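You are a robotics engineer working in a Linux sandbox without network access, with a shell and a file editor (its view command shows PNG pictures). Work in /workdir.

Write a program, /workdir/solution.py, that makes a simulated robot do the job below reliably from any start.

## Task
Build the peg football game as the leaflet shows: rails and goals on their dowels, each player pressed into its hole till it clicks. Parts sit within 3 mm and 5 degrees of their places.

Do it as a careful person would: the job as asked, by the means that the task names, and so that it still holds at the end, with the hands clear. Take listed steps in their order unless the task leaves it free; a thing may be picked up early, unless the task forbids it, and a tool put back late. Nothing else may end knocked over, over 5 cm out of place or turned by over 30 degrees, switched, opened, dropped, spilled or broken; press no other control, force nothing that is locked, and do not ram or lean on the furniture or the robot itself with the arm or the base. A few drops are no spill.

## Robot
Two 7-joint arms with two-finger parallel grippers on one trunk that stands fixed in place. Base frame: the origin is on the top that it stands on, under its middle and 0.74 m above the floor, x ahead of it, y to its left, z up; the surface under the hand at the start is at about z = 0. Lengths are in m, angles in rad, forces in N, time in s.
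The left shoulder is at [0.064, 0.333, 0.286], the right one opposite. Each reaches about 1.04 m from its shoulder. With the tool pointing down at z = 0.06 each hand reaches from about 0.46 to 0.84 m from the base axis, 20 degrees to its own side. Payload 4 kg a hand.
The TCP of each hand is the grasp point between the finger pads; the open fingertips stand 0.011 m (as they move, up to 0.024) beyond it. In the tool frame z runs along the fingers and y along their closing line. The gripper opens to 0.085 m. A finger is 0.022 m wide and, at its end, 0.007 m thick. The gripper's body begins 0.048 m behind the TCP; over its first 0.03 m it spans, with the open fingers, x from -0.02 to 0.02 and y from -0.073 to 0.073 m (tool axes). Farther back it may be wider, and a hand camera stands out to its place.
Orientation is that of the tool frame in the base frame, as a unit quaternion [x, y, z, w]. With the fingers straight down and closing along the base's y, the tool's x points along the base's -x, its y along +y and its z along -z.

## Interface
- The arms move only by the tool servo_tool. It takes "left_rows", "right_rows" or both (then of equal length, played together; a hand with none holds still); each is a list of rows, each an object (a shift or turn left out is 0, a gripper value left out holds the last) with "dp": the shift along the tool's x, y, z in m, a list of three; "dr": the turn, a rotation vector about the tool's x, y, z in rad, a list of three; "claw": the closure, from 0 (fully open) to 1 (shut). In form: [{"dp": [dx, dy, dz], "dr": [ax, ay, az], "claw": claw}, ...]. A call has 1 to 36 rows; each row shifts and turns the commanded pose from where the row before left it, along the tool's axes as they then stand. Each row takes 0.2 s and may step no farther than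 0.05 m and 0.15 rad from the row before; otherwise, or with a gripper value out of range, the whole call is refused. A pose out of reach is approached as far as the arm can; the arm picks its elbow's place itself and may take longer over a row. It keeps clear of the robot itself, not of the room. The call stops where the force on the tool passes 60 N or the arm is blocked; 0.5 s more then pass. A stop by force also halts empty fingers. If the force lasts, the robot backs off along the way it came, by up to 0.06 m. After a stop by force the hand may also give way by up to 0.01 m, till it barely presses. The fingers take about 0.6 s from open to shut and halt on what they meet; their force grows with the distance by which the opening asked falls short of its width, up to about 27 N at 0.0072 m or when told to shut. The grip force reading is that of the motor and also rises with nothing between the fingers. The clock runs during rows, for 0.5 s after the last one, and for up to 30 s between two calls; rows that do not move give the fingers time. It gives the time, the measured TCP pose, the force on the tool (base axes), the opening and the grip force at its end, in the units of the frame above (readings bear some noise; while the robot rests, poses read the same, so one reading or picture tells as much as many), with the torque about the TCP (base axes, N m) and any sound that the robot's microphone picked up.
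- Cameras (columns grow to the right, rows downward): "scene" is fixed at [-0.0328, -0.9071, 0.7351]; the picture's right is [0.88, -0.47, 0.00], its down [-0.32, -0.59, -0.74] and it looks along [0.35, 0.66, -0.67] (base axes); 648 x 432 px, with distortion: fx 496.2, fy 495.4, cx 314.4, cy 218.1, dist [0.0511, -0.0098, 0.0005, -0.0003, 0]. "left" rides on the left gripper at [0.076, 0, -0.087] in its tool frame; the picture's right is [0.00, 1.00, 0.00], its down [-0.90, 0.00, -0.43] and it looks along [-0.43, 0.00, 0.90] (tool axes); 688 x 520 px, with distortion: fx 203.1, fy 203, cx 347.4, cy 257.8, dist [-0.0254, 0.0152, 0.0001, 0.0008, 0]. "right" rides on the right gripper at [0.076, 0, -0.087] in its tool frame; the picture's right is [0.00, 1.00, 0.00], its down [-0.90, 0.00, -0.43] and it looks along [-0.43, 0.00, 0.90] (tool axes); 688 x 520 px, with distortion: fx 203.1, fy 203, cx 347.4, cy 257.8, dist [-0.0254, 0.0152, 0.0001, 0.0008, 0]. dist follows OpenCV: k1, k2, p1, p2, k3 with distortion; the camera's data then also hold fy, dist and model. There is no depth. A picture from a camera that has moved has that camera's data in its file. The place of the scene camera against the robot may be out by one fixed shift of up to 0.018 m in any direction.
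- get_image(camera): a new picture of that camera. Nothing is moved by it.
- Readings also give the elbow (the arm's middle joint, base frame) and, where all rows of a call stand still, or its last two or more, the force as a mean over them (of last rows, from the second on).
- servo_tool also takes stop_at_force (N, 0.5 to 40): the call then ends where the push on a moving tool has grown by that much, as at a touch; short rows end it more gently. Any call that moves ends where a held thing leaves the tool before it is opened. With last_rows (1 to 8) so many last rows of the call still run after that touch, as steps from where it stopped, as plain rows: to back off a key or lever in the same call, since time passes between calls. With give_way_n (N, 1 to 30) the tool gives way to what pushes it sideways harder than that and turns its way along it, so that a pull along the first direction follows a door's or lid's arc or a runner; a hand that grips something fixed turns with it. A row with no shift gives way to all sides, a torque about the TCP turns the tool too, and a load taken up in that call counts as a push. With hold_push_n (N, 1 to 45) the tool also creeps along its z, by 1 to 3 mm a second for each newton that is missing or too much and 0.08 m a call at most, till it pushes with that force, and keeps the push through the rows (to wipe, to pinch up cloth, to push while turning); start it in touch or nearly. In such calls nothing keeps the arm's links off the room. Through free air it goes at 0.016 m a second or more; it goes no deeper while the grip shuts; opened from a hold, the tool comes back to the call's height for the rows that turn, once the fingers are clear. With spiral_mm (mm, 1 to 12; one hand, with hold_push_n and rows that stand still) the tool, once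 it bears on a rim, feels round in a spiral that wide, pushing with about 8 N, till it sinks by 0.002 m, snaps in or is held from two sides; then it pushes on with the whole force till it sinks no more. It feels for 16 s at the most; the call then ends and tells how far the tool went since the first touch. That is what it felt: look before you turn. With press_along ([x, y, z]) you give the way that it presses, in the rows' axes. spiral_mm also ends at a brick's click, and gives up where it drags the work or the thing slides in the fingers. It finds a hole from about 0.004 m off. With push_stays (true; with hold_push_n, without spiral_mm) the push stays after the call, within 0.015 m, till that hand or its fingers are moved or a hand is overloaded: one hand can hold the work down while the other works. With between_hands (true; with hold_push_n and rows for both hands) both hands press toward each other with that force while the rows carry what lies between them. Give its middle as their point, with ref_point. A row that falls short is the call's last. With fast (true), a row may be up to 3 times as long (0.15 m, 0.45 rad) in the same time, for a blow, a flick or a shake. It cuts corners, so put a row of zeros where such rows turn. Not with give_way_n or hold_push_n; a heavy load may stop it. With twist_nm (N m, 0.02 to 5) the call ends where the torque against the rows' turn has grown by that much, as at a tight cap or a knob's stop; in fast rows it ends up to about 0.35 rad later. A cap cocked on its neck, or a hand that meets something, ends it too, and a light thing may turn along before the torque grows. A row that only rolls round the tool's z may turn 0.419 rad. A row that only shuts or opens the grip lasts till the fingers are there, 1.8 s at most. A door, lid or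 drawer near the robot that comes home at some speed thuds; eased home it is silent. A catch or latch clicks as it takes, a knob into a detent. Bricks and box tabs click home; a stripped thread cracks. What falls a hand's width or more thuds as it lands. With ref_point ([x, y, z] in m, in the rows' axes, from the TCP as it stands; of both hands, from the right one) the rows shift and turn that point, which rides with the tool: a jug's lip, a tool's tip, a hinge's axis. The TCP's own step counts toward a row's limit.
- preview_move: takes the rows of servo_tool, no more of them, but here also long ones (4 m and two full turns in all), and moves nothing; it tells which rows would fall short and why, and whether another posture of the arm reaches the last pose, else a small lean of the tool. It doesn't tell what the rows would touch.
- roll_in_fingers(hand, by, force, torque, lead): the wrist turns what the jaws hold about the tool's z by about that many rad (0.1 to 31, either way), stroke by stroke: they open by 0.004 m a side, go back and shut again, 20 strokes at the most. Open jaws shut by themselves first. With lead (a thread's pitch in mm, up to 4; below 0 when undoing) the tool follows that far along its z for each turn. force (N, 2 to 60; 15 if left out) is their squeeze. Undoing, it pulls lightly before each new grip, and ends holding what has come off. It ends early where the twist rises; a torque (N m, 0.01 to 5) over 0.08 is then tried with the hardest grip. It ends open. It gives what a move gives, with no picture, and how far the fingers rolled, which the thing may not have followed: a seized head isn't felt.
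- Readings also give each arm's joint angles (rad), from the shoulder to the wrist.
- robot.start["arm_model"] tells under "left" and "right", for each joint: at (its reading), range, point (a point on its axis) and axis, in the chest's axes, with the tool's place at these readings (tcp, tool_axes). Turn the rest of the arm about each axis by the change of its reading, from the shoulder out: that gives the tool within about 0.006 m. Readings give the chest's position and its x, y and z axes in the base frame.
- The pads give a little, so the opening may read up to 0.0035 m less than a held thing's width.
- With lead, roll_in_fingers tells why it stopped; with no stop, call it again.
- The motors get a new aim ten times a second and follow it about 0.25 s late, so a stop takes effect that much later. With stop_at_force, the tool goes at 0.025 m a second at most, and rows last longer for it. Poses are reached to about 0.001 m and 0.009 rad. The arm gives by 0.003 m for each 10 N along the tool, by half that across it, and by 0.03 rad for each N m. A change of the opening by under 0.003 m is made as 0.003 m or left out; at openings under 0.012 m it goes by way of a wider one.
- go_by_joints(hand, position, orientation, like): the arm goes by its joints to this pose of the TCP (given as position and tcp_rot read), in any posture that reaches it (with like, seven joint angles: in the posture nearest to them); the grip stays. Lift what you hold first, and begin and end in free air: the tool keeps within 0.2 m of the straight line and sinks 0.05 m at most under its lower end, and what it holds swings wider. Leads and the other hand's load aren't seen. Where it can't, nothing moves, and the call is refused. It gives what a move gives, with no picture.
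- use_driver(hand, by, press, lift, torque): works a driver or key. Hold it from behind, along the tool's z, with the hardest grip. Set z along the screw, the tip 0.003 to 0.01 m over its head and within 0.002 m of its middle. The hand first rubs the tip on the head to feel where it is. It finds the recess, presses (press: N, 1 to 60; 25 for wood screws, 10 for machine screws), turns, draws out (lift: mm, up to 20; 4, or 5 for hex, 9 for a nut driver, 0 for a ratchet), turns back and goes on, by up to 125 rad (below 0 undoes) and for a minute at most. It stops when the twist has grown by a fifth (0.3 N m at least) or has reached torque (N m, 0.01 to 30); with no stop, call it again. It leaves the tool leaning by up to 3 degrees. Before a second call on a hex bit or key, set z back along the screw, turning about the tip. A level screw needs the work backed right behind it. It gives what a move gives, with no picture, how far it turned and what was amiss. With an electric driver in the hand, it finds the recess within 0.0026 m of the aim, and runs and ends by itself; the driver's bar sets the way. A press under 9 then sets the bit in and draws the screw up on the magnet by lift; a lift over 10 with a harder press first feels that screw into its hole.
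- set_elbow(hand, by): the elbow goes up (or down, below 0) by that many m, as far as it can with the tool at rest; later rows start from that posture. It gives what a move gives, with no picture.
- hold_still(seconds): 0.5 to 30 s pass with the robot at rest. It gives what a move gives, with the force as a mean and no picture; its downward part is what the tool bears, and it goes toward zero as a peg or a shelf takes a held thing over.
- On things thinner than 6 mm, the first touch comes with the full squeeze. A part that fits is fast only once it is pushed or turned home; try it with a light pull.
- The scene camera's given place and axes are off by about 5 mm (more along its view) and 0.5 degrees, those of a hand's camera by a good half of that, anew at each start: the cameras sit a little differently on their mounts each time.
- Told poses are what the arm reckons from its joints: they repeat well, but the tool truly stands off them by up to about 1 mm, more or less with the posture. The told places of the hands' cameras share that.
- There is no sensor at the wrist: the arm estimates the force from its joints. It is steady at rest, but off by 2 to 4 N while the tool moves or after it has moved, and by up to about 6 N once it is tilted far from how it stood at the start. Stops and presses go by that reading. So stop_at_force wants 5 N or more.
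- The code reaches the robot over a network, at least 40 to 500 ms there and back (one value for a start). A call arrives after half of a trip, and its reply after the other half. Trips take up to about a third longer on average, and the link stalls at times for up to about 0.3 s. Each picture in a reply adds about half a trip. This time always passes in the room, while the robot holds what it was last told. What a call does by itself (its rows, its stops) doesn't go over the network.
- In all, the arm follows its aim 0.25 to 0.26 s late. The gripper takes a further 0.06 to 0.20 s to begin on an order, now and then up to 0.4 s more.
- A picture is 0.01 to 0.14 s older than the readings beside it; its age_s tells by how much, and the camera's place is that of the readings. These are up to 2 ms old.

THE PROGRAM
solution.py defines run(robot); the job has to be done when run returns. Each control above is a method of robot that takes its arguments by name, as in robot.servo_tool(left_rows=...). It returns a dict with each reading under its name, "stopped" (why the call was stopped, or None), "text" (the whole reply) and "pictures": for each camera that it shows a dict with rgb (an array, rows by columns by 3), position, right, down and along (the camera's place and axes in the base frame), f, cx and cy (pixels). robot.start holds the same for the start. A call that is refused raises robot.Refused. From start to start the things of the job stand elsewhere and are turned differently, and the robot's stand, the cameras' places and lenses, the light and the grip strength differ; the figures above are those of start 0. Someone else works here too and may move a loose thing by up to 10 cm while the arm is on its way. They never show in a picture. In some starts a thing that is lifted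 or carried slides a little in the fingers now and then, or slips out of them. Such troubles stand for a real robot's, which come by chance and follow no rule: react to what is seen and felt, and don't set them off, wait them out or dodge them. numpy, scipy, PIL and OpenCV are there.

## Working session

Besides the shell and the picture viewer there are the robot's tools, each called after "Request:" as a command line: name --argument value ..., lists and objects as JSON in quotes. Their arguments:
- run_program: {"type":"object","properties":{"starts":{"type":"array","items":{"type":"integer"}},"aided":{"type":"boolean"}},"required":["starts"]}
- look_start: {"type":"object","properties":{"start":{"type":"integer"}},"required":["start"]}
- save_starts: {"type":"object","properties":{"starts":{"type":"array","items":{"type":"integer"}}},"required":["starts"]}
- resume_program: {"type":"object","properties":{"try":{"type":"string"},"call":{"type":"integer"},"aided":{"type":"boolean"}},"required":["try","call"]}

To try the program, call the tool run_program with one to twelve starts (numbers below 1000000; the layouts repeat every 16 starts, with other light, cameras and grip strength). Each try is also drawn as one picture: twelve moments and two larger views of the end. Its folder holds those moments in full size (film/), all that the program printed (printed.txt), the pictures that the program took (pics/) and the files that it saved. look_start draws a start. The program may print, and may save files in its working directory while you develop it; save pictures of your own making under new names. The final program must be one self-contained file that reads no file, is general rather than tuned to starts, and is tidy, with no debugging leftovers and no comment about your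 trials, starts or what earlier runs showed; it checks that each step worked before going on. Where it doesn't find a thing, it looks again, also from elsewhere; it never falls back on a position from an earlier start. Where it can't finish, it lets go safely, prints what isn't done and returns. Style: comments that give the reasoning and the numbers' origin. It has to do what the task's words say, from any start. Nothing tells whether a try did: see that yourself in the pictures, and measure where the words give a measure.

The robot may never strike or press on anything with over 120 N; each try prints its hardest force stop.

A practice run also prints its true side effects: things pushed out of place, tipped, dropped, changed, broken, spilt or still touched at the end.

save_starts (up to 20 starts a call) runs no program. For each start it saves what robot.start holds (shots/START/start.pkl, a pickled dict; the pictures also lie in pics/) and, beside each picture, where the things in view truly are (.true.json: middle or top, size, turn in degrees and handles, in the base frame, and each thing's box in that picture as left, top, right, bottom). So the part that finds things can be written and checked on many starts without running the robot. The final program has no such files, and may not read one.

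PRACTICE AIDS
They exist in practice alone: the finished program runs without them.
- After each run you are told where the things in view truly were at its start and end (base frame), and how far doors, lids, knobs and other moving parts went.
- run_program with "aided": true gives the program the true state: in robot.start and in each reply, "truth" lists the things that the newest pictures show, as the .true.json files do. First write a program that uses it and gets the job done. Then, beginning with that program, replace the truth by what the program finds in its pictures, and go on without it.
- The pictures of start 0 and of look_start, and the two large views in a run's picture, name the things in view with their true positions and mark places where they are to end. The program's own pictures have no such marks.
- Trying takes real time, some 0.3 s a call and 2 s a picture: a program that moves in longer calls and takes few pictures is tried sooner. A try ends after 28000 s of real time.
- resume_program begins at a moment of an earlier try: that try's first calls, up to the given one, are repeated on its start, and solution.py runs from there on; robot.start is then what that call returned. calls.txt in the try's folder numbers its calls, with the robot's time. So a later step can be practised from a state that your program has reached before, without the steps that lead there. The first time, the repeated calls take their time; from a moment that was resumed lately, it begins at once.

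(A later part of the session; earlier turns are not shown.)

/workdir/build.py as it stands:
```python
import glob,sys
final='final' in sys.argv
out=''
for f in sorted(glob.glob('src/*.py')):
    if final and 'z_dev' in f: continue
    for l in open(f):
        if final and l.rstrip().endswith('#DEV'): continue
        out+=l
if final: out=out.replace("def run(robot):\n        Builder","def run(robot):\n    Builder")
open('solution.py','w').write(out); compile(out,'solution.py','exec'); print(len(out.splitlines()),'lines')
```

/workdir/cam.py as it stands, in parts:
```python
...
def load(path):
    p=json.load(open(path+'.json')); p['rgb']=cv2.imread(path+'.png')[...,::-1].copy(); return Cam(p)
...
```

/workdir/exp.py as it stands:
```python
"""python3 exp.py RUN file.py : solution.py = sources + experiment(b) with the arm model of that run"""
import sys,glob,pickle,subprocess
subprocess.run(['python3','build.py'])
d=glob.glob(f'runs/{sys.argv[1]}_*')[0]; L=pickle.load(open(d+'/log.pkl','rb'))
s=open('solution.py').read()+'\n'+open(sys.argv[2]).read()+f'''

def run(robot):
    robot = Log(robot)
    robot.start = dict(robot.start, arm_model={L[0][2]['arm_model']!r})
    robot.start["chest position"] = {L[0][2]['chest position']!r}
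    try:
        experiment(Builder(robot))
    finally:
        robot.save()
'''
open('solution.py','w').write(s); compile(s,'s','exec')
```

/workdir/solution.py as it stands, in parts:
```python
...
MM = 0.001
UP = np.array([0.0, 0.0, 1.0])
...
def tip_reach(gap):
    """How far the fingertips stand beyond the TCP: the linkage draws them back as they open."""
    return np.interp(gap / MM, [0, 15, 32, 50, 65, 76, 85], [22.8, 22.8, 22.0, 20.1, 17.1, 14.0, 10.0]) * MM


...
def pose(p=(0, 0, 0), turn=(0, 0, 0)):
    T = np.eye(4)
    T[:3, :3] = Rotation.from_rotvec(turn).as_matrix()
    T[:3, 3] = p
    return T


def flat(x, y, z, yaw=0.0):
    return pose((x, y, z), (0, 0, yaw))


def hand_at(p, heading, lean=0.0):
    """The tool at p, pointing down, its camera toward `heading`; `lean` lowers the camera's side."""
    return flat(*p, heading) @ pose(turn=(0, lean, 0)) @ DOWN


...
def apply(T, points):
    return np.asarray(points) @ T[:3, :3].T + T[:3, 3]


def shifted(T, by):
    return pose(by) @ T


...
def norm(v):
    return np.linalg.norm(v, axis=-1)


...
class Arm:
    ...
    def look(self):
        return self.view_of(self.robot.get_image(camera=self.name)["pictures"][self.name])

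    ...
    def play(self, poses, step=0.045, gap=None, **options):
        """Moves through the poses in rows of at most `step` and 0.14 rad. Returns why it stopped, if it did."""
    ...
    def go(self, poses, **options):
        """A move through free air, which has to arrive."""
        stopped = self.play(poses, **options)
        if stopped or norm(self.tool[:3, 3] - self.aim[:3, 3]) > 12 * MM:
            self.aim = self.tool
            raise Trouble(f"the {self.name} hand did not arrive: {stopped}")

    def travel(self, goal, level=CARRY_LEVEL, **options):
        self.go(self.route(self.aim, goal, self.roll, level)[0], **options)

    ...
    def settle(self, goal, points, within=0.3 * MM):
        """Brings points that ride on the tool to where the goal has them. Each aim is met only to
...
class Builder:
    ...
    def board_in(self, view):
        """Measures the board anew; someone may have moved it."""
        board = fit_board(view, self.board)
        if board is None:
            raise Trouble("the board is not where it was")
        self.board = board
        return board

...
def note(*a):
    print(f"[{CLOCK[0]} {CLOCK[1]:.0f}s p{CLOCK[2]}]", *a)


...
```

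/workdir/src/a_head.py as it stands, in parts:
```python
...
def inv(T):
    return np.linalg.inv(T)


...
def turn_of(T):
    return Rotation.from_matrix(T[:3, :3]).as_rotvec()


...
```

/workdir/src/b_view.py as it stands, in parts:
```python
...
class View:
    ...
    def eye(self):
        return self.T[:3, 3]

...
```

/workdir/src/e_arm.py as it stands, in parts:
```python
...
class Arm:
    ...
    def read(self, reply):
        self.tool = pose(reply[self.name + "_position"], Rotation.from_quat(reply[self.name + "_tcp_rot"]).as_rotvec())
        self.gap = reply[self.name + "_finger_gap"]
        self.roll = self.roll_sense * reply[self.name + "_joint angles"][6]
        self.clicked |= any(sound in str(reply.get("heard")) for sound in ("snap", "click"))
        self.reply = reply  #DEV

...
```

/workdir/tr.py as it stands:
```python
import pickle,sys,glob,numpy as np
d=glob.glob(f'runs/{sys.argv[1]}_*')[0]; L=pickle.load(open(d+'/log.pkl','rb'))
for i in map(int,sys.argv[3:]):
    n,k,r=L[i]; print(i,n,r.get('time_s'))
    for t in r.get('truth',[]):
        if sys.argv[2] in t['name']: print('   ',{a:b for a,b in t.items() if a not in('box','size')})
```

```bash
cd /workdir && head -22 runs/008_start0/printed.txt | cut -c1-200; grep -n "" runs/006_start0/printed.txt | head -75 | cut -c1-150
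```

```text
[6 208s p2] settled 3 0.28
[7 209s p2] 4 [ 0.56 -0.01  4.48] [-0.9, 0.1, -0.5] None [([0.376, -0.178, 0.036], 4, [0.014, 0.059])]
[8 210s p2] 3 [0.56 0.09 3.88] [-0.5, 0.3, 1.0] None [([0.376, -0.178, 0.036], 4, [0.014, 0.059])]
[9 211s p2] 2 [0.76 0.19 3.78] [-1.1, -0.1, 4.5] None [([0.376, -0.178, 0.036], 4, [0.014, 0.059])]
[10 212s p2] 1 [0.76 0.19 3.78] [-1.1, 0.0, 4.6] None [([0.376, -0.178, 0.036], 4, [0.014, 0.059])]
[11 212s p2] 0 [0.66 0.69 3.68] [-1.3, 0.9, 6.8] None [([0.376, -0.178, 0.036], 5, [0.014, 0.059])]
[12 213s p2] -2 [0.76 0.59 3.58] [-2.2, 0.4, 11.4] None [([0.376, -0.178, 0.036], 5, [0.014, 0.059])]
[13 214s p2] -4 [1.06 0.79 3.48] [-2.9, 0.1, 16.2] None [([0.376, -0.177, 0.036], 5, [0.014, 0.059])]
[14 215s p2] -6 [1.46 1.09 3.28] [-3.7, -0.2, 20.9] None [([0.377, -0.177, 0.036], 6, [0.014, 0.059])]
[15 216s p2] -8 [1.46 1.09 3.18] [-3.1, -0.7, 25.2] None [([0.377, -0.177, 0.036], 6, [0.014, 0.059])]
[16 216s p2] -10 [1.66 1.29 3.08] [-3.8, -1.1, 30.0] None [([0.377, -0.177, 0.036], 7, [0.014, 0.059])]
[17 217s p2] -12 [2.06 1.59 2.98] [-4.8, -1.7, 35.0] None [([0.377, -0.177, 0.036], 8, [0.014, 0.059])]
[18 218s p2] -14 [2.56 1.99 2.88] [-5.8, -2.1, 39.5] None [([0.377, -0.177, 0.036], 9, [0.013, 0.059])]
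[19 219s p2] -16 [2.76 1.79 2.78] [-6.0, -1.0, 41.8] None [([0.377, -0.177, 0.036], 9, [0.013, 0.059])]
[20 220s p2] up [-0.74 -0.31 20.18] [-0.8, 0.7, -0.7] None [([0.376, -0.178, 0.036], 3, [0.014, 0.058])]
[28 226s p3] settled 5 0.99
[29 228s p3] on [1.63 0.76 3.58] [-2.2, 0.4, 16.1] None [([0.331, -0.251, 0.037], 4, [0.015, 0.059])]
[30 228s p3] (1, 0) [1.93 0.26 3.48] [-2.2, -1.4, 16.3] None [([0.332, -0.252, 0.037], 5, [0.014, 0.059])]
[31 229s p3] (1, 1) [2.03 0.36 3.48] [-2.3, -1.2, 16.4] None [([0.332, -0.252, 0.037], 5, [0.014, 0.059])]
[32 230s p3] (1, 2) [1.73 1.46 3.28] [-0.6, -0.9, 15.4] None [([0.332, -0.251, 0.036], 4, [0.014, 0.059])]
[33 231s p3] (1, 3) [1.63 1.36 3.28] [-0.3, 0.4, 15.3] None [([0.332, -0.251, 0.036], 4, [0.014, 0.059])]
[34 231s p3] (1, 4) [1.73 0.86 3.58] [-1.6, 1.1, 15.5] None [([0.332, -0.251, 0.036], 4, [0.014, 0.058])]
1:hover [ 387.4 -262.3   61.2] [ 0.3 -0.1 11.9] F [-0.6  2.1 -0.1] gap 0.0148 26.8 {}
2:G -3 -3 -1.6 -1.4 11.8 -0.6 -0.6 7.8 0.8 3.4 1.5 
3:G -3 -2 -0.7 -0.7 12.1 -1.3 -0.5 7.5 0.0 1.0 1.7 
4:G -3 -1 -1.1 -0.6 11.4 -1.5 -0.6 7.4 -0.7 1.4 0.9 
5:G -3 0 -1.5 -0.7 11.4 -1.0 -0.4 7.3 -0.4 1.4 1.6 
6:G -3 1 -1.6 1.2 12.2 -1.1 -0.5 7.6 -0.1 0.7 1.7 
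7:G -3 2 -1.2 0.9 11.5 -1.3 0.0 7.5 -0.2 -1.4 3.1 
8:G -3 3 -1.4 1.4 11.3 -1.4 1.4 9.4 -3.1 0.8 8.0 
9:G -2 -3 -0.5 -1.3 11.4 -1.0 -0.6 6.8 -1.1 2.6 2.2 
10:G -2 -2 -1.2 -1.0 11.6 -1.2 -0.5 7.3 0.1 2.0 3.0 
11:G -2 -1 -1.1 -0.7 11.4 -0.9 -0.5 6.9 -0.2 0.9 3.5 
12:G -2 0 -1.0 -0.5 10.9 -0.7 -0.1 6.9 -1.3 -0.5 3.0 
13:G -2 1 -0.6 -0.2 11.1 -0.5 -0.1 7.1 -1.0 0.3 1.8 
14:G -2 2 -1.0 1.1 11.0 -0.8 0.2 7.0 -1.0 0.0 2.5 
15:G -2 3 -1.3 1.7 10.8 -0.8 0.8 6.6 -1.0 -1.3 3.7 
16:G -1 -3 -0.7 -0.8 10.8 -0.5 -0.8 9.4 -1.2 1.4 8.8 
17:G -1 -2 -0.3 -0.8 10.2 -0.7 0.0 6.6 -1.1 3.7 3.0 
18:G -1 -1 -0.3 -0.9 10.8 -1.0 -0.1 6.6 -0.6 2.3 2.0 
19:G -1 0 -0.6 -0.5 10.5 -0.9 0.2 6.3 0.1 1.4 3.4 
20:G -1 1 -0.7 -0.1 10.3 -0.7 0.3 6.3 -0.6 0.1 2.2 
21:G -1 2 -0.6 0.4 10.5 -0.8 0.4 6.4 -0.9 -0.2 3.2 
22:G -1 3 -0.4 0.8 10.4 -0.7 0.5 6.1 -1.8 -1.8 3.1 
23:G 0 -3 -0.0 -1.4 10.0 0.1 -1.3 9.1 -2.8 0.3 10.3 
24:G 0 -2 0.2 -1.4 10.1 -0.7 -0.2 6.1 -2.1 1.9 3.7 
25:G 0 -1 -0.0 -0.4 9.9 -0.4 0.0 6.1 -1.3 0.2 3.4 
26:G 0 0 -0.1 0.1 9.9 -0.3 0.2 5.8 -1.2 0.6 4.5 
27:G 0 1 -0.5 0.2 9.0 -0.3 0.2 5.7 -1.5 -0.2 5.1 
28:G 0 2 0.1 0.5 9.6 -0.3 0.3 6.1 -2.7 -2.7 4.7 
29:G 0 3 -0.3 0.4 8.7 -0.2 0.3 5.8 -1.7 -2.5 5.2 
30:G 1 -3 -0.0 0.0 9.1 -0.0 -0.1 6.0 -2.1 4.1 5.1 
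31:G 1 -2 -0.1 -0.2 8.9 0.1 0.1 5.9 -3.4 2.2 4.7 
32:G 1 -1 -0.2 -0.1 8.7 -0.0 0.0 5.8 -3.9 1.2 5.5 
33:G 1 0 0.1 0.1 8.6 -0.0 0.1 5.4 -3.3 1.2 5.6 
34:G 1 1 0.2 0.0 9.3 0.4 0.1 6.5 -1.4 0.4 5.4 
35:G 1 2 0.5 0.1 8.3 0.5 0.3 6.2 -2.9 -2.2 6.1 
36:G 1 3 0.3 0.2 7.7 0.5 0.2 6.4 -2.8 -2.2 5.9 
37:G 2 -3 0.3 -0.1 8.9 0.4 0.0 6.3 -3.5 3.1 6.1 
38:G 2 -2 0.5 -0.3 7.7 0.5 -0.2 6.2 -3.7 3.0 6.1 
39:G 2 -1 0.4 0.0 8.0 0.4 0.0 6.0 -2.9 0.9 7.1 
40:G 2 0 0.2 0.0 7.1 0.3 0.2 6.3 -2.8 0.2 6.5 
41:G 2 1 0.5 -0.1 7.8 0.5 0.2 6.1 -2.9 0.0 7.2 
42:G 2 2 0.5 0.3 7.3 0.4 0.4 6.0 -4.0 -2.4 7.2 
43:G 2 3 0.4 0.3 7.1 0.4 0.2 5.9 -4.0 -2.3 7.7 
44:G 3 -3 0.8 0.1 7.0 0.6 -0.1 6.0 -4.7 3.0 7.4 
45:G 3 -2 0.5 -0.1 7.2 0.4 0.1 5.9 -5.0 0.9 7.4 
46:G 3 -1 0.6 0.2 7.3 0.8 0.0 6.0 -4.8 1.5 7.7 
47:G 3 0 0.8 0.4 7.2 0.8 0.1 5.8 -3.0 0.5 8.8 
48:G 3 1 0.7 0.3 7.0 0.9 0.0 5.7 -2.4 0.7 8.1 
49:G 3 2 0.9 0.3 7.1 0.9 0.3 5.5 -3.8 -1.5 7.8 
50:G 3 3 0.9 0.2 6.3 1.0 0.1 5.4 -3.9 -2.0 8.5 
51:in [ 387.8 -262.    56.2] [ 0.1  0.7 -3.9] F [-1.4  0.3  3.3] gap 0.0148 26.6 {}
52: p10 [ 386.2 -262.    83.1] [-0.9  0.2  5.1] F [-0.7 -0.4  0.6] gap 0.0 17.0 {}
53: p8 [ 387.3 -262.4   83.1] [ 0.2 -0.2  5.1] F [-1.5 -0.7  3.3] gap 0.0 17.1 {}
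54: p7 [ 388.2 -262.1   82.2] [1.1 0.1 4.2] F [-1.5 -0.6  4.6] gap 0.0 16.7 {}
55: p6 [ 388.1 -262.4   82. ] [ 1.  -0.2  4. ] F [-1.4 -0.8  5.3] gap 0.0 17.1 {}
56: p5 [ 388.4 -262.    81.7] [1.3 0.2 3.7] F [-1.5 -1.   7.4] gap 0.0 17.7 {}
57: p4 [ 388.4 -261.9   81.4] [1.3 0.3 3.4] F [-1.9 -0.8 10. ] gap 0.0 17.2 {}
58: p3 [ 388.4 -262.    81.4] [1.3 0.2 3.4] F [-1.9 -0.9 10. ] gap 0.0 16.6 {}
59: p2 [ 388.5 -261.7   81. ] [1.4 0.5 3. ] F [-2.5 -0.9 12.5] gap 0.0 17.0 {}
60: p1 [ 388.8 -261.7   80.9] [1.7 0.5 2.9] F [-2.8 -1.  15. ] gap 0.0 16.6 {}
61: p0 [ 387.6 -261.6   77.7] [ 0.5  0.6 -0.3] F [-2.3 -1.1  9.6] gap 0.0 17.0 {'heard': 'snap'}
62: p-1 [ 387.5 -261.7   77.7] [ 0.4  0.5 -0.3] F [-2.5 -0.9 12.7] gap 0.0 16.8 {}
63: p-2 [ 387.6 -262.    77.6] [ 0.5  0.2 -0.4] F [-4.2 -0.5 15.8] gap 0.0 17.1 {}
64: p-3 [ 387.6 -261.6   77.6] [ 0.5  0.6 -0.4] F [-4.2 -2.  18.1] gap 0.0 17.2 {}
65: p-4 [ 387.7 -261.9   77.6] [ 0.6  0.3 -0.4] F [-5.2 -0.8 20.2] gap 0.0 17.3 {}
66: p-6 [ 387.6 -261.9   77.5] [ 0.5  0.3 -0.5] F [-4.7 -1.3 22.8] gap 0.0 16.8 {}
67: p-8 [ 387.6 -261.8   77.5] [ 0.5  0.4 -0.5] F [-5.7 -1.5 27.7] gap 0.0 17.5 {}
68:hover [ 381.3 -217.    62.1] [ 0.1  0.7 12.2] F [-0.5  0.6  0. ] gap 0.0148 26.7 {}
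69:spiral [ 380.3 -217.7   48.2] [-0.9  0.  -1.7] F [0.4 1.  1.3] gap 0.0148 27.0 {'stopped': 'stopped in row 3 (right hand): it sank and bears again,
70:time_s: 201.4
71:left_position: [0.3489, 0.3002, 0.2989]
72:left_tcp_rot: [0.001, 1.0, 0.0, 0.0]
73:left_contact_force: [1.4, -0.5, 0.9]
74:left_mean force: [1.32, -0.51, 0.96]
75:left_ft_torque: [0.37, -0.07, -0.28]
```

```bash
cd /workdir && cat > x1.py <<'E'
def tr(a,p):
    T=[t for t in a.reply.get('truth',[]) if 'player' in t['name'] and norm(np.array(t['centre'][:2])-p[:2])<0.01]
    return [(t['centre'],t['tilt'],t['foot_top_z']) for t in T]
def experiment(b):
    a=b.arms[0]; b.arm=a; a.mount=pose(np.array([1.02,-0.58,3.29])*MM,np.radians([-0.1,-0.16,-0.01]))
    b.board=flat(0.323,-0.206,0.022,np.radians(98.4)); b.board_in(a.look())
    for spot,off in (((20,-55),(-1.4,-0.8)),((-45,0),(-0.5,0.8))):
        p=apply(b.board,np.array([*spot,32.9])*MM)
        tool=hand_at(p,0.4)@pose((0,0,-tip_reach(0)))
        a.travel(shifted(tool,0.012*UP),level=0.1,gap=0); a.look()
        a.settle(shifted(tool,0.006*UP),np.zeros((1,3)))
        def say(t): note(t,(a.tool[:3,3]-tool[:3,3])/MM,a.reply['right_contact_force'],a.reply.get('heard'),tr(a,p))
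        a.play([shifted(tool,1*MM*UP)],step=0.002); say('on')
        for z in (0,0,0,0,0,0,0,0,2,2,2,2,2,2,2,2,2,2):
            e=(tool[:3,3]+np.array([*off,0])*MM-a.tool[:3,3])*(1,1,0)
            st=a.play([shifted(a.aim,e-z*MM*UP)],step=0.002); say(z)
            if st or a.tool[2,3]-tool[2,3]<0.001: break
        a.go([shifted(a.aim,0.03*UP)]); say('up')
E
python3 exp.py 007 x1.py; grep -v "^[a-z_ ]*:" runs/006_start0/printed.txt | grep -v "^G\|^ p" | cut -c1-150; grep -n "for \|players\|holes" runs/006_start0/solution.py | tail -20
```

```text
1154 lines
hover [ 387.4 -262.3   61.2] [ 0.3 -0.1 11.9] F [-0.6  2.1 -0.1] gap 0.0148 26.8 {}
in [ 387.8 -262.    56.2] [ 0.1  0.7 -3.9] F [-1.4  0.3  3.3] gap 0.0148 26.6 {}
hover [ 381.3 -217.    62.1] [ 0.1  0.7 12.2] F [-0.5  0.6  0. ] gap 0.0148 26.7 {}
spiral [ 380.3 -217.7   48.2] [-0.9  0.  -1.7] F [0.4 1.  1.3] gap 0.0148 27.0 {'stopped': 'stopped in row 3 (right hand): it sank and bears again, or
rig
hover [ 374.2 -177.9   61.2] [-0.2  0.2 12.1] F [-0.1 -1.2 -0.8] gap 0.0148 27.2 {}
spiral [ 375.5 -178.1   53.2] [1.1 0.  4.1] F [-1.  -0.7  0.1] gap 0.0148 26.5 {'stopped': 'stopped in row 3 (right hand): it sank and bears again, or
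pull [ 375.5 -178.1   53.2] [ 0.  0. -2.] F [ 0.1 -0.2 -5.7] gap 0.0148 26.7 {}
pull [ 375.3 -178.    57.7] [-0.2  0.1  0.5] F [-1.7 -0.4 -1. ] gap 0.0148 26.6 {}
pull [ 375.2 -178.    58.8] [-0.3  0.1 -0.4] F [-1.2 -0.2 -1.6] gap 0.0148 27.4 {}
pull [ 375.7 -178.    61.4] [0.2 0.1 0.2] F [-1.  -0.1 -1.8] gap 0.0148 26.9 {}
16:        for p,R in poses:
20:        for i in range(0,len(rows),36): s.take(s.r.servo_tool(**{s.h+'_rows':rows[i:i+36]},**kw))
25:        s.play([(s.ap+(p-s.ap)*t,tool_R(s.yaw+(yaw-s.yaw)*t,s.lean+(lean-s.lean)*t)) for t in np.arange(1,n+1)/n],cl,**kw)
29:        ex={k:v for k,v in s.last.items() if not k.startswith(('left','right','chest','text','pictures','time','truth','stopped ')) and v is not None}
33:        for i in range(n):
49:        r=dict(r); r['pictures']={c:dict(p) for c,p in r.get('pictures',{}).items()}
76:        for d in (10,8,7,6,5,4,3,2,1,0,-1,-2,-3,-4,-6,-8):
81:    for i in range(-3,4):
82:        for j in range(-3,4):
99:    for d in (2,4,6,8):
```

Request:
resume_program --try "007_start0" --call 148 --aided true

```text
start 0: the program ran to its end; ended at 239 s after 42 calls; force stops 0; side effects: none; picture: runs/009_start0/film.png
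truly, at the start (base frame, m): football board middle [0.323, -0.206, 0.016], turned 98.0 degrees; long side rail middle [0.33, 0.182, 0.014], turned 0.0 degrees; short end rail middle [0.33, 0.085, 0.014], turned 0.0 degrees; goal middle [0.377, -0.51, 0.024], turned 0.0 degrees; long side rail middle [0.33, 0.134, 0.014], turned 0.0 degrees; short end rail middle [0.33, 0.033, 0.014], turned 0.0 degrees; goal middle [0.437, -0.51, 0.024], turned 0.0 degrees; red player middle [0.315, -0.588, 0.026], turned -90.0 degrees; red player middle [0.26, -0.588, 0.026], turned -90.0 degrees; red player middle [0.205, -0.536, 0.026], turned -90.0 degrees; red player middle [0.315, -0.536, 0.026], turned -90.0 degrees; red player middle [0.205, -0.432, 0.026], turned -90.0 degrees; red player middle [0.205, -0.484, 0.026], turned -90.0 degrees; blue player middle [0.26, -0.432, 0.026], turned -90.0 degrees; blue player middle [0.26, -0.536, 0.026], turned -90.0 degrees; blue player middle [0.315, -0.484, 0.026], turned -90.0 degrees
truly, at the end (base frame, m): football board middle [0.324, -0.207, 0.016], turned 98.0 degrees; long side rail middle [0.33, 0.182, 0.014], turned 0.0 degrees; short end rail middle [0.33, 0.085, 0.014], turned 0.0 degrees; goal middle [0.377, -0.51, 0.024], turned 0.0 degrees; long side rail middle [0.33, 0.134, 0.014], turned 0.0 degrees; short end rail middle [0.33, 0.033, 0.014], turned 0.0 degrees; goal middle [0.437, -0.51, 0.024], turned 0.0 degrees; red player middle [0.339, -0.31, 0.033], turned -37.0 degrees; red player middle [0.33, -0.252, 0.033], turned -8.0 degrees; red player middle [0.375, -0.179, 0.032], turned -7.0 degrees; red player middle [0.279, -0.279, 0.033], turned -38.0 degrees; red player middle [0.387, -0.263, 0.033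], turned -5.0 degrees; red player middle [0.205, -0.484, 0.026], turned -90.0 degrees; blue player middle [0.26, -0.432, 0.026], turned -90.0 degrees; blue player middle [0.26, -0.536, 0.026], turned -90.0 degrees; blue player middle [0.315, -0.484, 0.026], turned -90.0 degrees
58])]
[13 214s p2] 0 [-1.24 -0.82  3.98] [0.9, 1.2, 6.1] None [([0.375, -0.178, 0.037], 2, [0.015, 0.058])]
[14 215s p2] 0 [-1.34 -0.82  3.98] [0.8, 1.2, 6.1] None [([0.375, -0.178, 0.037], 2, [0.015, 0.058])]
[15 216s p2] 0 [-1.34 -0.82  3.98] [0.8, 1.2, 6.2] None [([0.375, -0.178, 0.037], 2, [0.015, 0.058])]
[16 217s p2] 0 [-1.44 -0.82  3.98] [0.7, 1.2, 6.2] None [([0.375, -0.178, 0.037], 2, [0.015, 0.058])]
[17 217s p2] 0 [-1.44 -0.82  3.98] [0.7, 1.2, 6.2] None [([0.375, -0.178, 0.037], 2, [0.015, 0.058])]
[18 218s p2] 0 [-1.44 -0.82  3.98] [0.6, 1.1, 6.2] None [([0.375, -0.178, 0.037], 2, [0.015, 0.058])]
[19 219s p2] 2 [-1.24 -0.92  3.88] [0.2, 0.6, 10.7] None [([0.376, -0.178, 0.037], 2, [0.015, 0.058])]
[20 220s p2] 2 [-1.24 -0.42  3.68] [0.7, 0.8, 12.9] None [([0.376, -0.178, 0.036], 2, [0.015, 0.058])]
[21 221s p2] 2 [-0.64 -0.12  3.18] [0.7, 1.8, 17.1] None [([0.376, -0.178, 0.036], 4, [0.014, 0.058])]
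[22 222s p2] 2 [-2.24 -1.82 -0.32] [-0.1, 0.8, 13.9] snap [([0.375, -0.179, 0.032], 0, [0.011, 0.054])]
[23 223s p2] up [-4.64 -2.82 23.38] [-0.4, 0.1, -1.3] None [([0.375, -0.179, 0.032], 0, [0.011, 0.054])]
[29 228s p3] settled 4 0.24
[30 229s p3] on [ 0.93 -0.14  4.08] [-0.6, -0.8, 7.7] None [([0.331, -0.252, 0.037], 3, [0.015, 0.059])]
[31 230s p3] 0 [0.43 1.06 3.98] [0.6, -1.1, 7.8] None [([0.331, -0.251, 0.037], 3, [0.015, 0.059])]
[32 230s p3] 0 [-0.67  1.56  3.88] [0.6, -1.4, 7.7] None [([0.33, -0.251, 0.037], 1, [0.015, 0.058])]
[33 231s p3] 0 [-0.77  0.46  3.98] [0.5, -0.3, 7.3] None [([0.33, -0.252, 0.037], 1, [0.015, 0.058])]
[34 232s p3] 0 [-0.77  0.36  3.98] [0.4, -0.3, 7.3] None [([0.33, -0.252, 0.037], 1, [0.015, 0.058])]
[35 233s p3] 0 [-0.77  0.76  3.98] [-0.1, -1.5, 7.8] None [([0.33, -0.251, 0.037], 1, [0.015, 0.058])]
[36 234s p3] 0 [-0.37  0.76  3.98] [-0.7, -1.1, 8.0] None [([0.33, -0.251, 0.037], 1, [0.015, 0.058])]
[37 234s p3] 0 [-0.27  0.76  3.98] [-0.6, -1.0, 8.1] None [([0.33, -0.251, 0.037], 1, [0.015, 0.058])]
[38 235s p3] 0 [-0.27  0.76  3.98] [-0.5, -1.0, 8.0] None [([0.33, -0.251, 0.037], 1, [0.015, 0.058])]
[39 236s p3] 2 [-0.17  1.06  3.88] [-0.4, -0.9, 12.6] None [([0.331, -0.251, 0.037], 2, [0.015, 0.058])]
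[40 237s p3] 2 [0.83 1.76 3.78] [0.1, -1.1, 17.5] None [([0.331, -0.251, 0.037], 3, [0.015, 0.058])]
[41 238s p3] 2 [-1.37  0.06 -0.02] [0.0, -1.1, 14.6] snap [([0.33, -0.252, 0.033], 2, [0.011, 0.055])]
[42 239s p3] up [-3.17 -0.14 24.48] [0.3, -1.3, -0.7] None [([0.33, -0.252, 0.033], 3, [0.011, 0.055])]
```

```bash
cd /workdir && cat runs/009_start0/printed.txt | cut -c1-200
```

```text
[9 211s p2] settled 5 0.93
[10 212s p2] on [0.36 0.28 3.68] [-2.2, 0.6, 6.4] None [([0.376, -0.178, 0.036], 5, [0.014, 0.059])]
[11 213s p2] 0 [-0.24 -0.02  3.78] [0.3, 1.6, 4.2] None [([0.376, -0.178, 0.037], 4, [0.014, 0.059])]
[12 214s p2] 0 [-0.94 -0.82  3.98] [0.6, 1.3, 6.3] None [([0.376, -0.178, 0.037], 2, [0.015, 0.058])]
[13 214s p2] 0 [-1.24 -0.82  3.98] [0.9, 1.2, 6.1] None [([0.375, -0.178, 0.037], 2, [0.015, 0.058])]
[14 215s p2] 0 [-1.34 -0.82  3.98] [0.8, 1.2, 6.1] None [([0.375, -0.178, 0.037], 2, [0.015, 0.058])]
[15 216s p2] 0 [-1.34 -0.82  3.98] [0.8, 1.2, 6.2] None [([0.375, -0.178, 0.037], 2, [0.015, 0.058])]
[16 217s p2] 0 [-1.44 -0.82  3.98] [0.7, 1.2, 6.2] None [([0.375, -0.178, 0.037], 2, [0.015, 0.058])]
[17 217s p2] 0 [-1.44 -0.82  3.98] [0.7, 1.2, 6.2] None [([0.375, -0.178, 0.037], 2, [0.015, 0.058])]
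[18 218s p2] 0 [-1.44 -0.82  3.98] [0.6, 1.1, 6.2] None [([0.375, -0.178, 0.037], 2, [0.015, 0.058])]
[19 219s p2] 2 [-1.24 -0.92  3.88] [0.2, 0.6, 10.7] None [([0.376, -0.178, 0.037], 2, [0.015, 0.058])]
[20 220s p2] 2 [-1.24 -0.42  3.68] [0.7, 0.8, 12.9] None [([0.376, -0.178, 0.036], 2, [0.015, 0.058])]
[21 221s p2] 2 [-0.64 -0.12  3.18] [0.7, 1.8, 17.1] None [([0.376, -0.178, 0.036], 4, [0.014, 0.058])]
[22 222s p2] 2 [-2.24 -1.82 -0.32] [-0.1, 0.8, 13.9] snap [([0.375, -0.179, 0.032], 0, [0.011, 0.054])]
[23 223s p2] up [-4.64 -2.82 23.38] [-0.4, 0.1, -1.3] None [([0.375, -0.179, 0.032], 0, [0.011, 0.054])]
[29 228s p3] settled 4 0.24
[30 229s p3] on [ 0.93 -0.14  4.08] [-0.6, -0.8, 7.7] None [([0.331, -0.252, 0.037], 3, [0.015, 0.059])]
[31 230s p3] 0 [0.43 1.06 3.98] [0.6, -1.1, 7.8] None [([0.331, -0.251, 0.037], 3, [0.015, 0.059])]
[32 230s p3] 0 [-0.67  1.56  3.88] [0.6, -1.4, 7.7] None [([0.33, -0.251, 0.037], 1, [0.015, 0.058])]
[33 231s p3] 0 [-0.77  0.46  3.98] [0.5, -0.3, 7.3] None [([0.33, -0.252, 0.037], 1, [0.015, 0.058])]
[34 232s p3] 0 [-0.77  0.36  3.98] [0.4, -0.3, 7.3] None [([0.33, -0.252, 0.037], 1, [0.015, 0.058])]
[35 233s p3] 0 [-0.77  0.76  3.98] [-0.1, -1.5, 7.8] None [([0.33, -0.251, 0.037], 1, [0.015, 0.058])]
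[36 234s p3] 0 [-0.37  0.76  3.98] [-0.7, -1.1, 8.0] None [([0.33, -0.251, 0.037], 1, [0.015, 0.058])]
[37 234s p3] 0 [-0.27  0.76  3.98] [-0.6, -1.0, 8.1] None [([0.33, -0.251, 0.037], 1, [0.015, 0.058])]
[38 235s p3] 0 [-0.27  0.76  3.98] [-0.5, -1.0, 8.0] None [([0.33, -0.251, 0.037], 1, [0.015, 0.058])]
[39 236s p3] 2 [-0.17  1.06  3.88] [-0.4, -0.9, 12.6] None [([0.331, -0.251, 0.037], 2, [0.015, 0.058])]
[40 237s p3] 2 [0.83 1.76 3.78] [0.1, -1.1, 17.5] None [([0.331, -0.251, 0.037], 3, [0.015, 0.058])]
[41 238s p3] 2 [-1.37  0.06 -0.02] [0.0, -1.1, 14.6] snap [([0.33, -0.252, 0.033], 2, [0.011, 0.055])]
[42 239s p3] up [-3.17 -0.14 24.48] [0.3, -1.3, -0.7] None [([0.33, -0.252, 0.033], 3, [0.011, 0.055])]
```

```bash
cd /workdir && cat > st.py <<'E'
import pickle,sys,glob
exec(open('src/a_head.py').read())
np.set_printoptions(suppress=True,precision=2,linewidth=200)
d=glob.glob(f'runs/{sys.argv[1]}_*')[0]; L=pickle.load(open(d+'/log.pkl','rb'))
h=sys.argv[2]
def tp(r): return pose(r[h+'_position'],Rotation.from_quat(r[h+'_tcp_rot']).as_rotvec())
for rng in sys.argv[3:]:
  a,b=map(int,rng.split('-')); prev=None
  for i in range(a,b+1):
    n,k,r=L[i]
    if n!='servo_tool' or h+'_rows' not in k: continue
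    M=np.eye(4)
    for row in k[h+'_rows']: M=M@pose(row.get('dp',(0,0,0)),row.get('dr',(0,0,0)))
    T=tp(r)
    if prev is not None:
        D=inv(prev)@T; print(i,len(k[h+'_rows']),'asked',M[:3,3]/MM,np.degrees(turn_of(M)),'got',D[:3,3]/MM,np.degrees(turn_of(D)),'dq',np.degrees(np.array(r[h+'_joint angles'])-q))
    prev=T;q=np.array(r[h+'_joint angles'])
  print()
E
python3 st.py 007 right 22-29 48-55 391-398 422-428
python3 - <<'E'
import cv2,numpy as np
d='/workdir/runs/007_start0/pics/'
import os; print(sorted(os.listdir(d))[150:200:2])
E
```

```text
24 1 asked [0.07 0.74 0.82] [-0.05  0.15  0.12] got [0.79 0.82 0.9 ] [ 0.08  0.47 -0.  ] dq [-0.4   0.   -0.17  0.4  -0.11 -0.8   0.29]
25 1 asked [-0.72 -0.08 -0.08] [-0.13 -0.32  0.12] got [-1.3  -0.79  0.2 ] [-0.11 -0.12 -0.  ] dq [ 0.17  0.    0.06  0.11  0.11  0.   -0.11]
26 1 asked [ 0.58  0.72 -0.28] [-0.02 -0.19  0.12] got [ 0.85  1.13 -0.2 ] [-0.44 -0.26  0.46] dq [ 0.92  0.11  0.8  -0.4   0.17  0.52 -0.86]
27 1 asked [-0.27 -0.41 -0.08] [ 0.42  0.07 -0.35] got [ 0.36 -0.45 -0.5 ] [ 0.82 -0.17 -0.47] dq [-1.72  0.11 -1.26 -0.23 -0.57  0.4   1.49]
28 1 asked [-0.64  0.04  0.43] [-0.4   0.24  0.12] got [-1.75  0.25 -0.09] [-0.26  0.44 -0.  ] dq [ 0.63 -0.34  0.4   0.74  0.4  -0.8  -0.52]
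29 1 asked [ 1.11 -0.22  0.53] [-0.14 -0.2   0.12] got [ 1.99 -0.52  1.41] [-0.56 -0.27  0.46] dq [ 1.32  0.4   0.86 -0.52  0.17  0.29 -1.09]

50 1 asked [0.47 0.43 3.35] [0.11 0.07 0.2 ] got [0.08 0.53 3.93] [ 0.44  0.26 -0.03] dq [-0.8   0.57 -0.34  0.57 -0.17 -1.49  0.8 ]
51 1 asked [ 0.39 -0.1  -0.58] [-0.33 -0.19  0.23] got [ 0.78  0.42 -0.52] [-0.43 -0.37  0.03] dq [ 0.69  0.23  0.4  -0.46  0.29  0.69 -0.69]
52 1 asked [-0.39 -0.52 -0.07] [0.11 0.18 0.2 ] got [-0.86 -0.71 -0.99] [0.03 0.11 0.57] dq [ 0.11 -0.34  0.11  0.06 -0.29  0.11 -0.29]
53 1 asked [0.47 0.18 0.92] [ 0.07  0.07 -0.37] got [0.27 0.09 1.98] [-0.02 -0.11 -0.46] dq [ 0.    0.4  -0.11  0.11  0.29 -0.4   0.17]
54 1 asked [ 0.19  0.09 -1.06] [0.1  0.18 0.09] got [ 0.61  0.23 -1.91] [ 0.06  0.81 -0.  ] dq [-0.17 -0.69 -0.06  0.52 -0.11 -0.57  0.23]
55 1 asked [-0.43 -0.14  0.84] [ 0.04 -0.62  0.09] got [-0.63 -0.31  1.09] [ 0.31 -0.9   0.21] dq [-0.4   0.63 -0.23 -0.69 -0.4   0.86  0.29]

393 1 asked [ 0.36 -0.03  1.22] [-0.34 -0.45  0.17] got [1.26 0.39 1.1 ] [-0.55 -0.27  0.  ] dq [ 1.09  0.34  0.8  -0.23  0.52  0.11 -0.86]
394 1 asked [-0.89 -0.43  0.12] [ 0.21 -0.18  0.17] got [-0.99 -0.85  0.1 ] [ 0.26 -0.44 -0.  ] dq [-0.29  0.06 -0.29 -0.29 -0.17  0.57  0.17]
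395 1 asked [0.09 0.43 0.02] [-0.05  0.26  0.17] got [-0.26 -0.24  0.5 ] [-0.26  0.44  0.47] dq [ 0.52 -0.06  0.4   0.52  0.   -0.8  -0.57]
396 1 asked [ 0.36  0.67 -0.48] [ 0.21 -0.18 -0.3 ] got [ 0.79  1.53 -1.1 ] [ 0.26 -0.44 -0.47] dq [-0.8   0.   -0.4  -0.69  0.06  1.03  0.86]
397 1 asked [-0.42 -0.86  0.62] [-0.05  0.26  0.17] got [-1.08 -1.57  0.31] [ 0.18  0.7  -0.  ] dq [-0.34 -0.23 -0.52  0.74 -0.4  -1.2   0.34]
398 1 asked [0.66 0.71 0.32] [-0.23 -0.44  0.17] got [1.57 1.04 0.8 ] [-0.06 -0.69  0.47] dq [ 0.63  0.4   0.57 -0.74  0.23  1.09 -0.8 ]

424 1 asked [-0.48 -0.16  0.74] [-0.15 -0.01  0.11] got [-0.87 -0.54  0.53] [0. 0. 0.] dq [ 0.17  0.    0.    0.   -0.06 -0.11 -0.11]
425 1 asked [0.39 0.38 0.22] [-0.15 -0.01  0.11] got [ 0.84  0.43 -0.12] [-0.69  0.06  0.05] dq [ 0.8   0.06  0.57 -0.4   0.46  0.69 -0.74]
426 1 asked [-0.45 -0.06  0.33] [ 0.54 -0.07  0.06] got [-0.1   0.18  0.22] [ 0.73 -0.18  0.41] dq [-0.97  0.   -0.46  0.4  -0.69 -0.69  0.69]
427 1 asked [-0.35 -0.23  0.12] [-0.19  0.11 -0.35] got [-0.97 -0.55  0.54] [-0.03  0.   -0.46] dq [ 0.06  0.   -0.11  0.    0.23  0.    0.17]
428 1 asked [ 0.61  0.32 -0.42] [-0.16  0.11  0.11] got [0.77 0.41 0.09] [-0.37  0.32  0.03] dq [ 0.63  0.    0.4   0.    0.4  -0.11 -0.46]

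['359_right.json', '366_right.json', '369_right.json', '372_right.json', '385_right.json', '388_right.json', '392_right.json', '395_right.json', '402_right.json', '404_right.json', '414_right.json', '422_right.json', '425_right.json', '432_right.json', '434_right.json', '445_right.json', '455_right.json', '459_right.json', '464_right.json', '466_right.json', '476_right.json', '487_right.json', '490_right.json', '495_right.json', '497_right.json']
```

```bash
cd /workdir && python3 tr.py 007 goal 357 358 359 363 369 370 371 372 373 | grep -v "0.561"; python3 tr.py 007 "end rail" 398 399 400 402 405 408 | grep -v "0.085"; python3 tr.py 007 "side rail" 458 459 460 462 465| grep -v "0.182"
cat > pm.py <<'E'
"""python3 pm.py RUN x0 y0 x1 y1 scale p1 p2 ... : montage of the program's n-th pictures"""
import sys,glob,cv2,numpy as np
d=glob.glob(f'runs/{sys.argv[1]}_*')[0]
F=[f for f in sorted(glob.glob(d+'/pics/*.png'),key=lambda f:int(f.split('/')[-1].split('_')[0])) if not f.split('/')[-1].startswith('000_')]
x0,y0,x1,y1=map(int,sys.argv[2:6]); s=float(sys.argv[6])
ims=[]
for p in sys.argv[7:]:
    im=cv2.resize(cv2.imread(F[int(p)-1])[y0:y1,x0:x1],None,fx=s,fy=s,interpolation=cv2.INTER_CUBIC if s>1 else cv2.INTER_AREA)
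    cv2.putText(im,'p'+p,(4,16),0,0.55,(0,255,255),1); ims.append(im)
n=max(1,min(len(ims),1400//ims[0].shape[1]))
while len(ims)%n: ims.append(ims[0]*0)
cv2.imwrite('v/a.png',np.vstack([np.hstack(ims[k:k+n]) for k in range(0,len(ims),n)]))
E
python3 pm.py 007 200 130 500 380 1.5 79 80 82 83 87 88 92 97 98
```

```text
357 servo_tool 461.7
    {'name': 'goal', 'centre': [0.437, -0.51, 0.024], 'yaw': 0.0, 'tilt': 0, 'foot_top_z': [0.004, 0.044]}
358 servo_tool 463.3
    {'name': 'goal', 'centre': [0.437, -0.509, 0.024], 'yaw': 0.0, 'tilt': 0, 'foot_top_z': [0.004, 0.044]}
359 servo_tool 464.7
    {'name': 'goal', 'centre': [0.437, -0.509, 0.04], 'yaw': 0.0, 'tilt': 0, 'foot_top_z': [0.02, 0.06]}
363 get_image None
    {'name': 'goal', 'centre': [0.305, -0.07, 0.051], 'yaw': 98.0, 'tilt': 1, 'foot_top_z': [0.031, 0.072]}
369 servo_tool 474.5
    {'name': 'goal', 'centre': [0.304, -0.07, 0.049], 'yaw': 98.0, 'tilt': 0, 'foot_top_z': [0.029, 0.069]}
370 servo_tool 476.9
    {'name': 'goal', 'centre': [0.304, -0.071, 0.041], 'yaw': 98.0, 'tilt': 0, 'foot_top_z': [0.021, 0.061]}
371 servo_tool 478.7
    {'name': 'goal', 'centre': [0.304, -0.071, 0.041], 'yaw': 98.0, 'tilt': 0, 'foot_top_z': [0.021, 0.061]}
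372 servo_tool 479.6
    {'name': 'goal', 'centre': [0.303, -0.071, 0.041], 'yaw': 98.0, 'tilt': 0, 'foot_top_z': [0.021, 0.061]}
373 get_image None
    {'name': 'goal', 'centre': [0.303, -0.071, 0.041], 'yaw': 98.0, 'tilt': 0, 'foot_top_z': [0.021, 0.061]}
398 servo_tool 507.7
    {'name': 'short end rail', 'centre': [0.347, -0.363, 0.044], 'yaw': 8.0, 'tilt': 1, 'foot_top_z': [0.032, 0.055]}
399 servo_tool 510.7
    {'name': 'short end rail', 'centre': [0.347, -0.363, 0.031], 'yaw': 8.0, 'tilt': 0, 'foot_top_z': [0.021, 0.041]}
400 servo_tool 512.5
    {'name': 'short end rail', 'centre': [0.347, -0.363, 0.031], 'yaw': 8.0, 'tilt': 0, 'foot_top_z': [0.021, 0.041]}
402 get_image None
    {'name': 'short end rail', 'centre': [0.347, -0.363, 0.031], 'yaw': 8.0, 'tilt': 0, 'foot_top_z': [0.021, 0.041]}
405 servo_tool 520.3
    {'name': 'short end rail', 'centre': [0.347, -0.363, 0.031], 'yaw': 8.0, 'tilt': 0, 'foot_top_z': [0.021, 0.041]}
408 servo_tool 526.8
    {'name': 'short end rail', 'centre': [0.347, -0.363, 0.031], 'yaw': 8.0, 'tilt': 0, 'foot_top_z': [0.021, 0.041]}
458 servo_tool 587.2
    {'name': 'long side rail', 'centre': [0.425, -0.192, 0.042], 'yaw': 98.0, 'tilt': 4, 'foot_top_z': [0.023, 0.062]}
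459 servo_tool 589.4
    {'name': 'long side rail', 'centre': [0.426, -0.191, 0.036], 'yaw': 98.0, 'tilt': 2, 'foot_top_z': [0.021, 0.052]}
460 servo_tool 592.2
    {'name': 'long side rail', 'centre': [0.426, -0.191, 0.031], 'yaw': 98.0, 'tilt': 0, 'foot_top_z': [0.021, 0.041]}
462 get_image None
    {'name': 'long side rail', 'centre': [0.426, -0.191, 0.031], 'yaw': 98.0, 'tilt': 0, 'foot_top_z': [0.021, 0.041]}
465 servo_tool 600.4
    {'name': 'long side rail', 'centre': [0.426, -0.191, 0.031], 'yaw': 98.0, 'tilt': 0, 'foot_top_z': [0.021, 0.041]}
```

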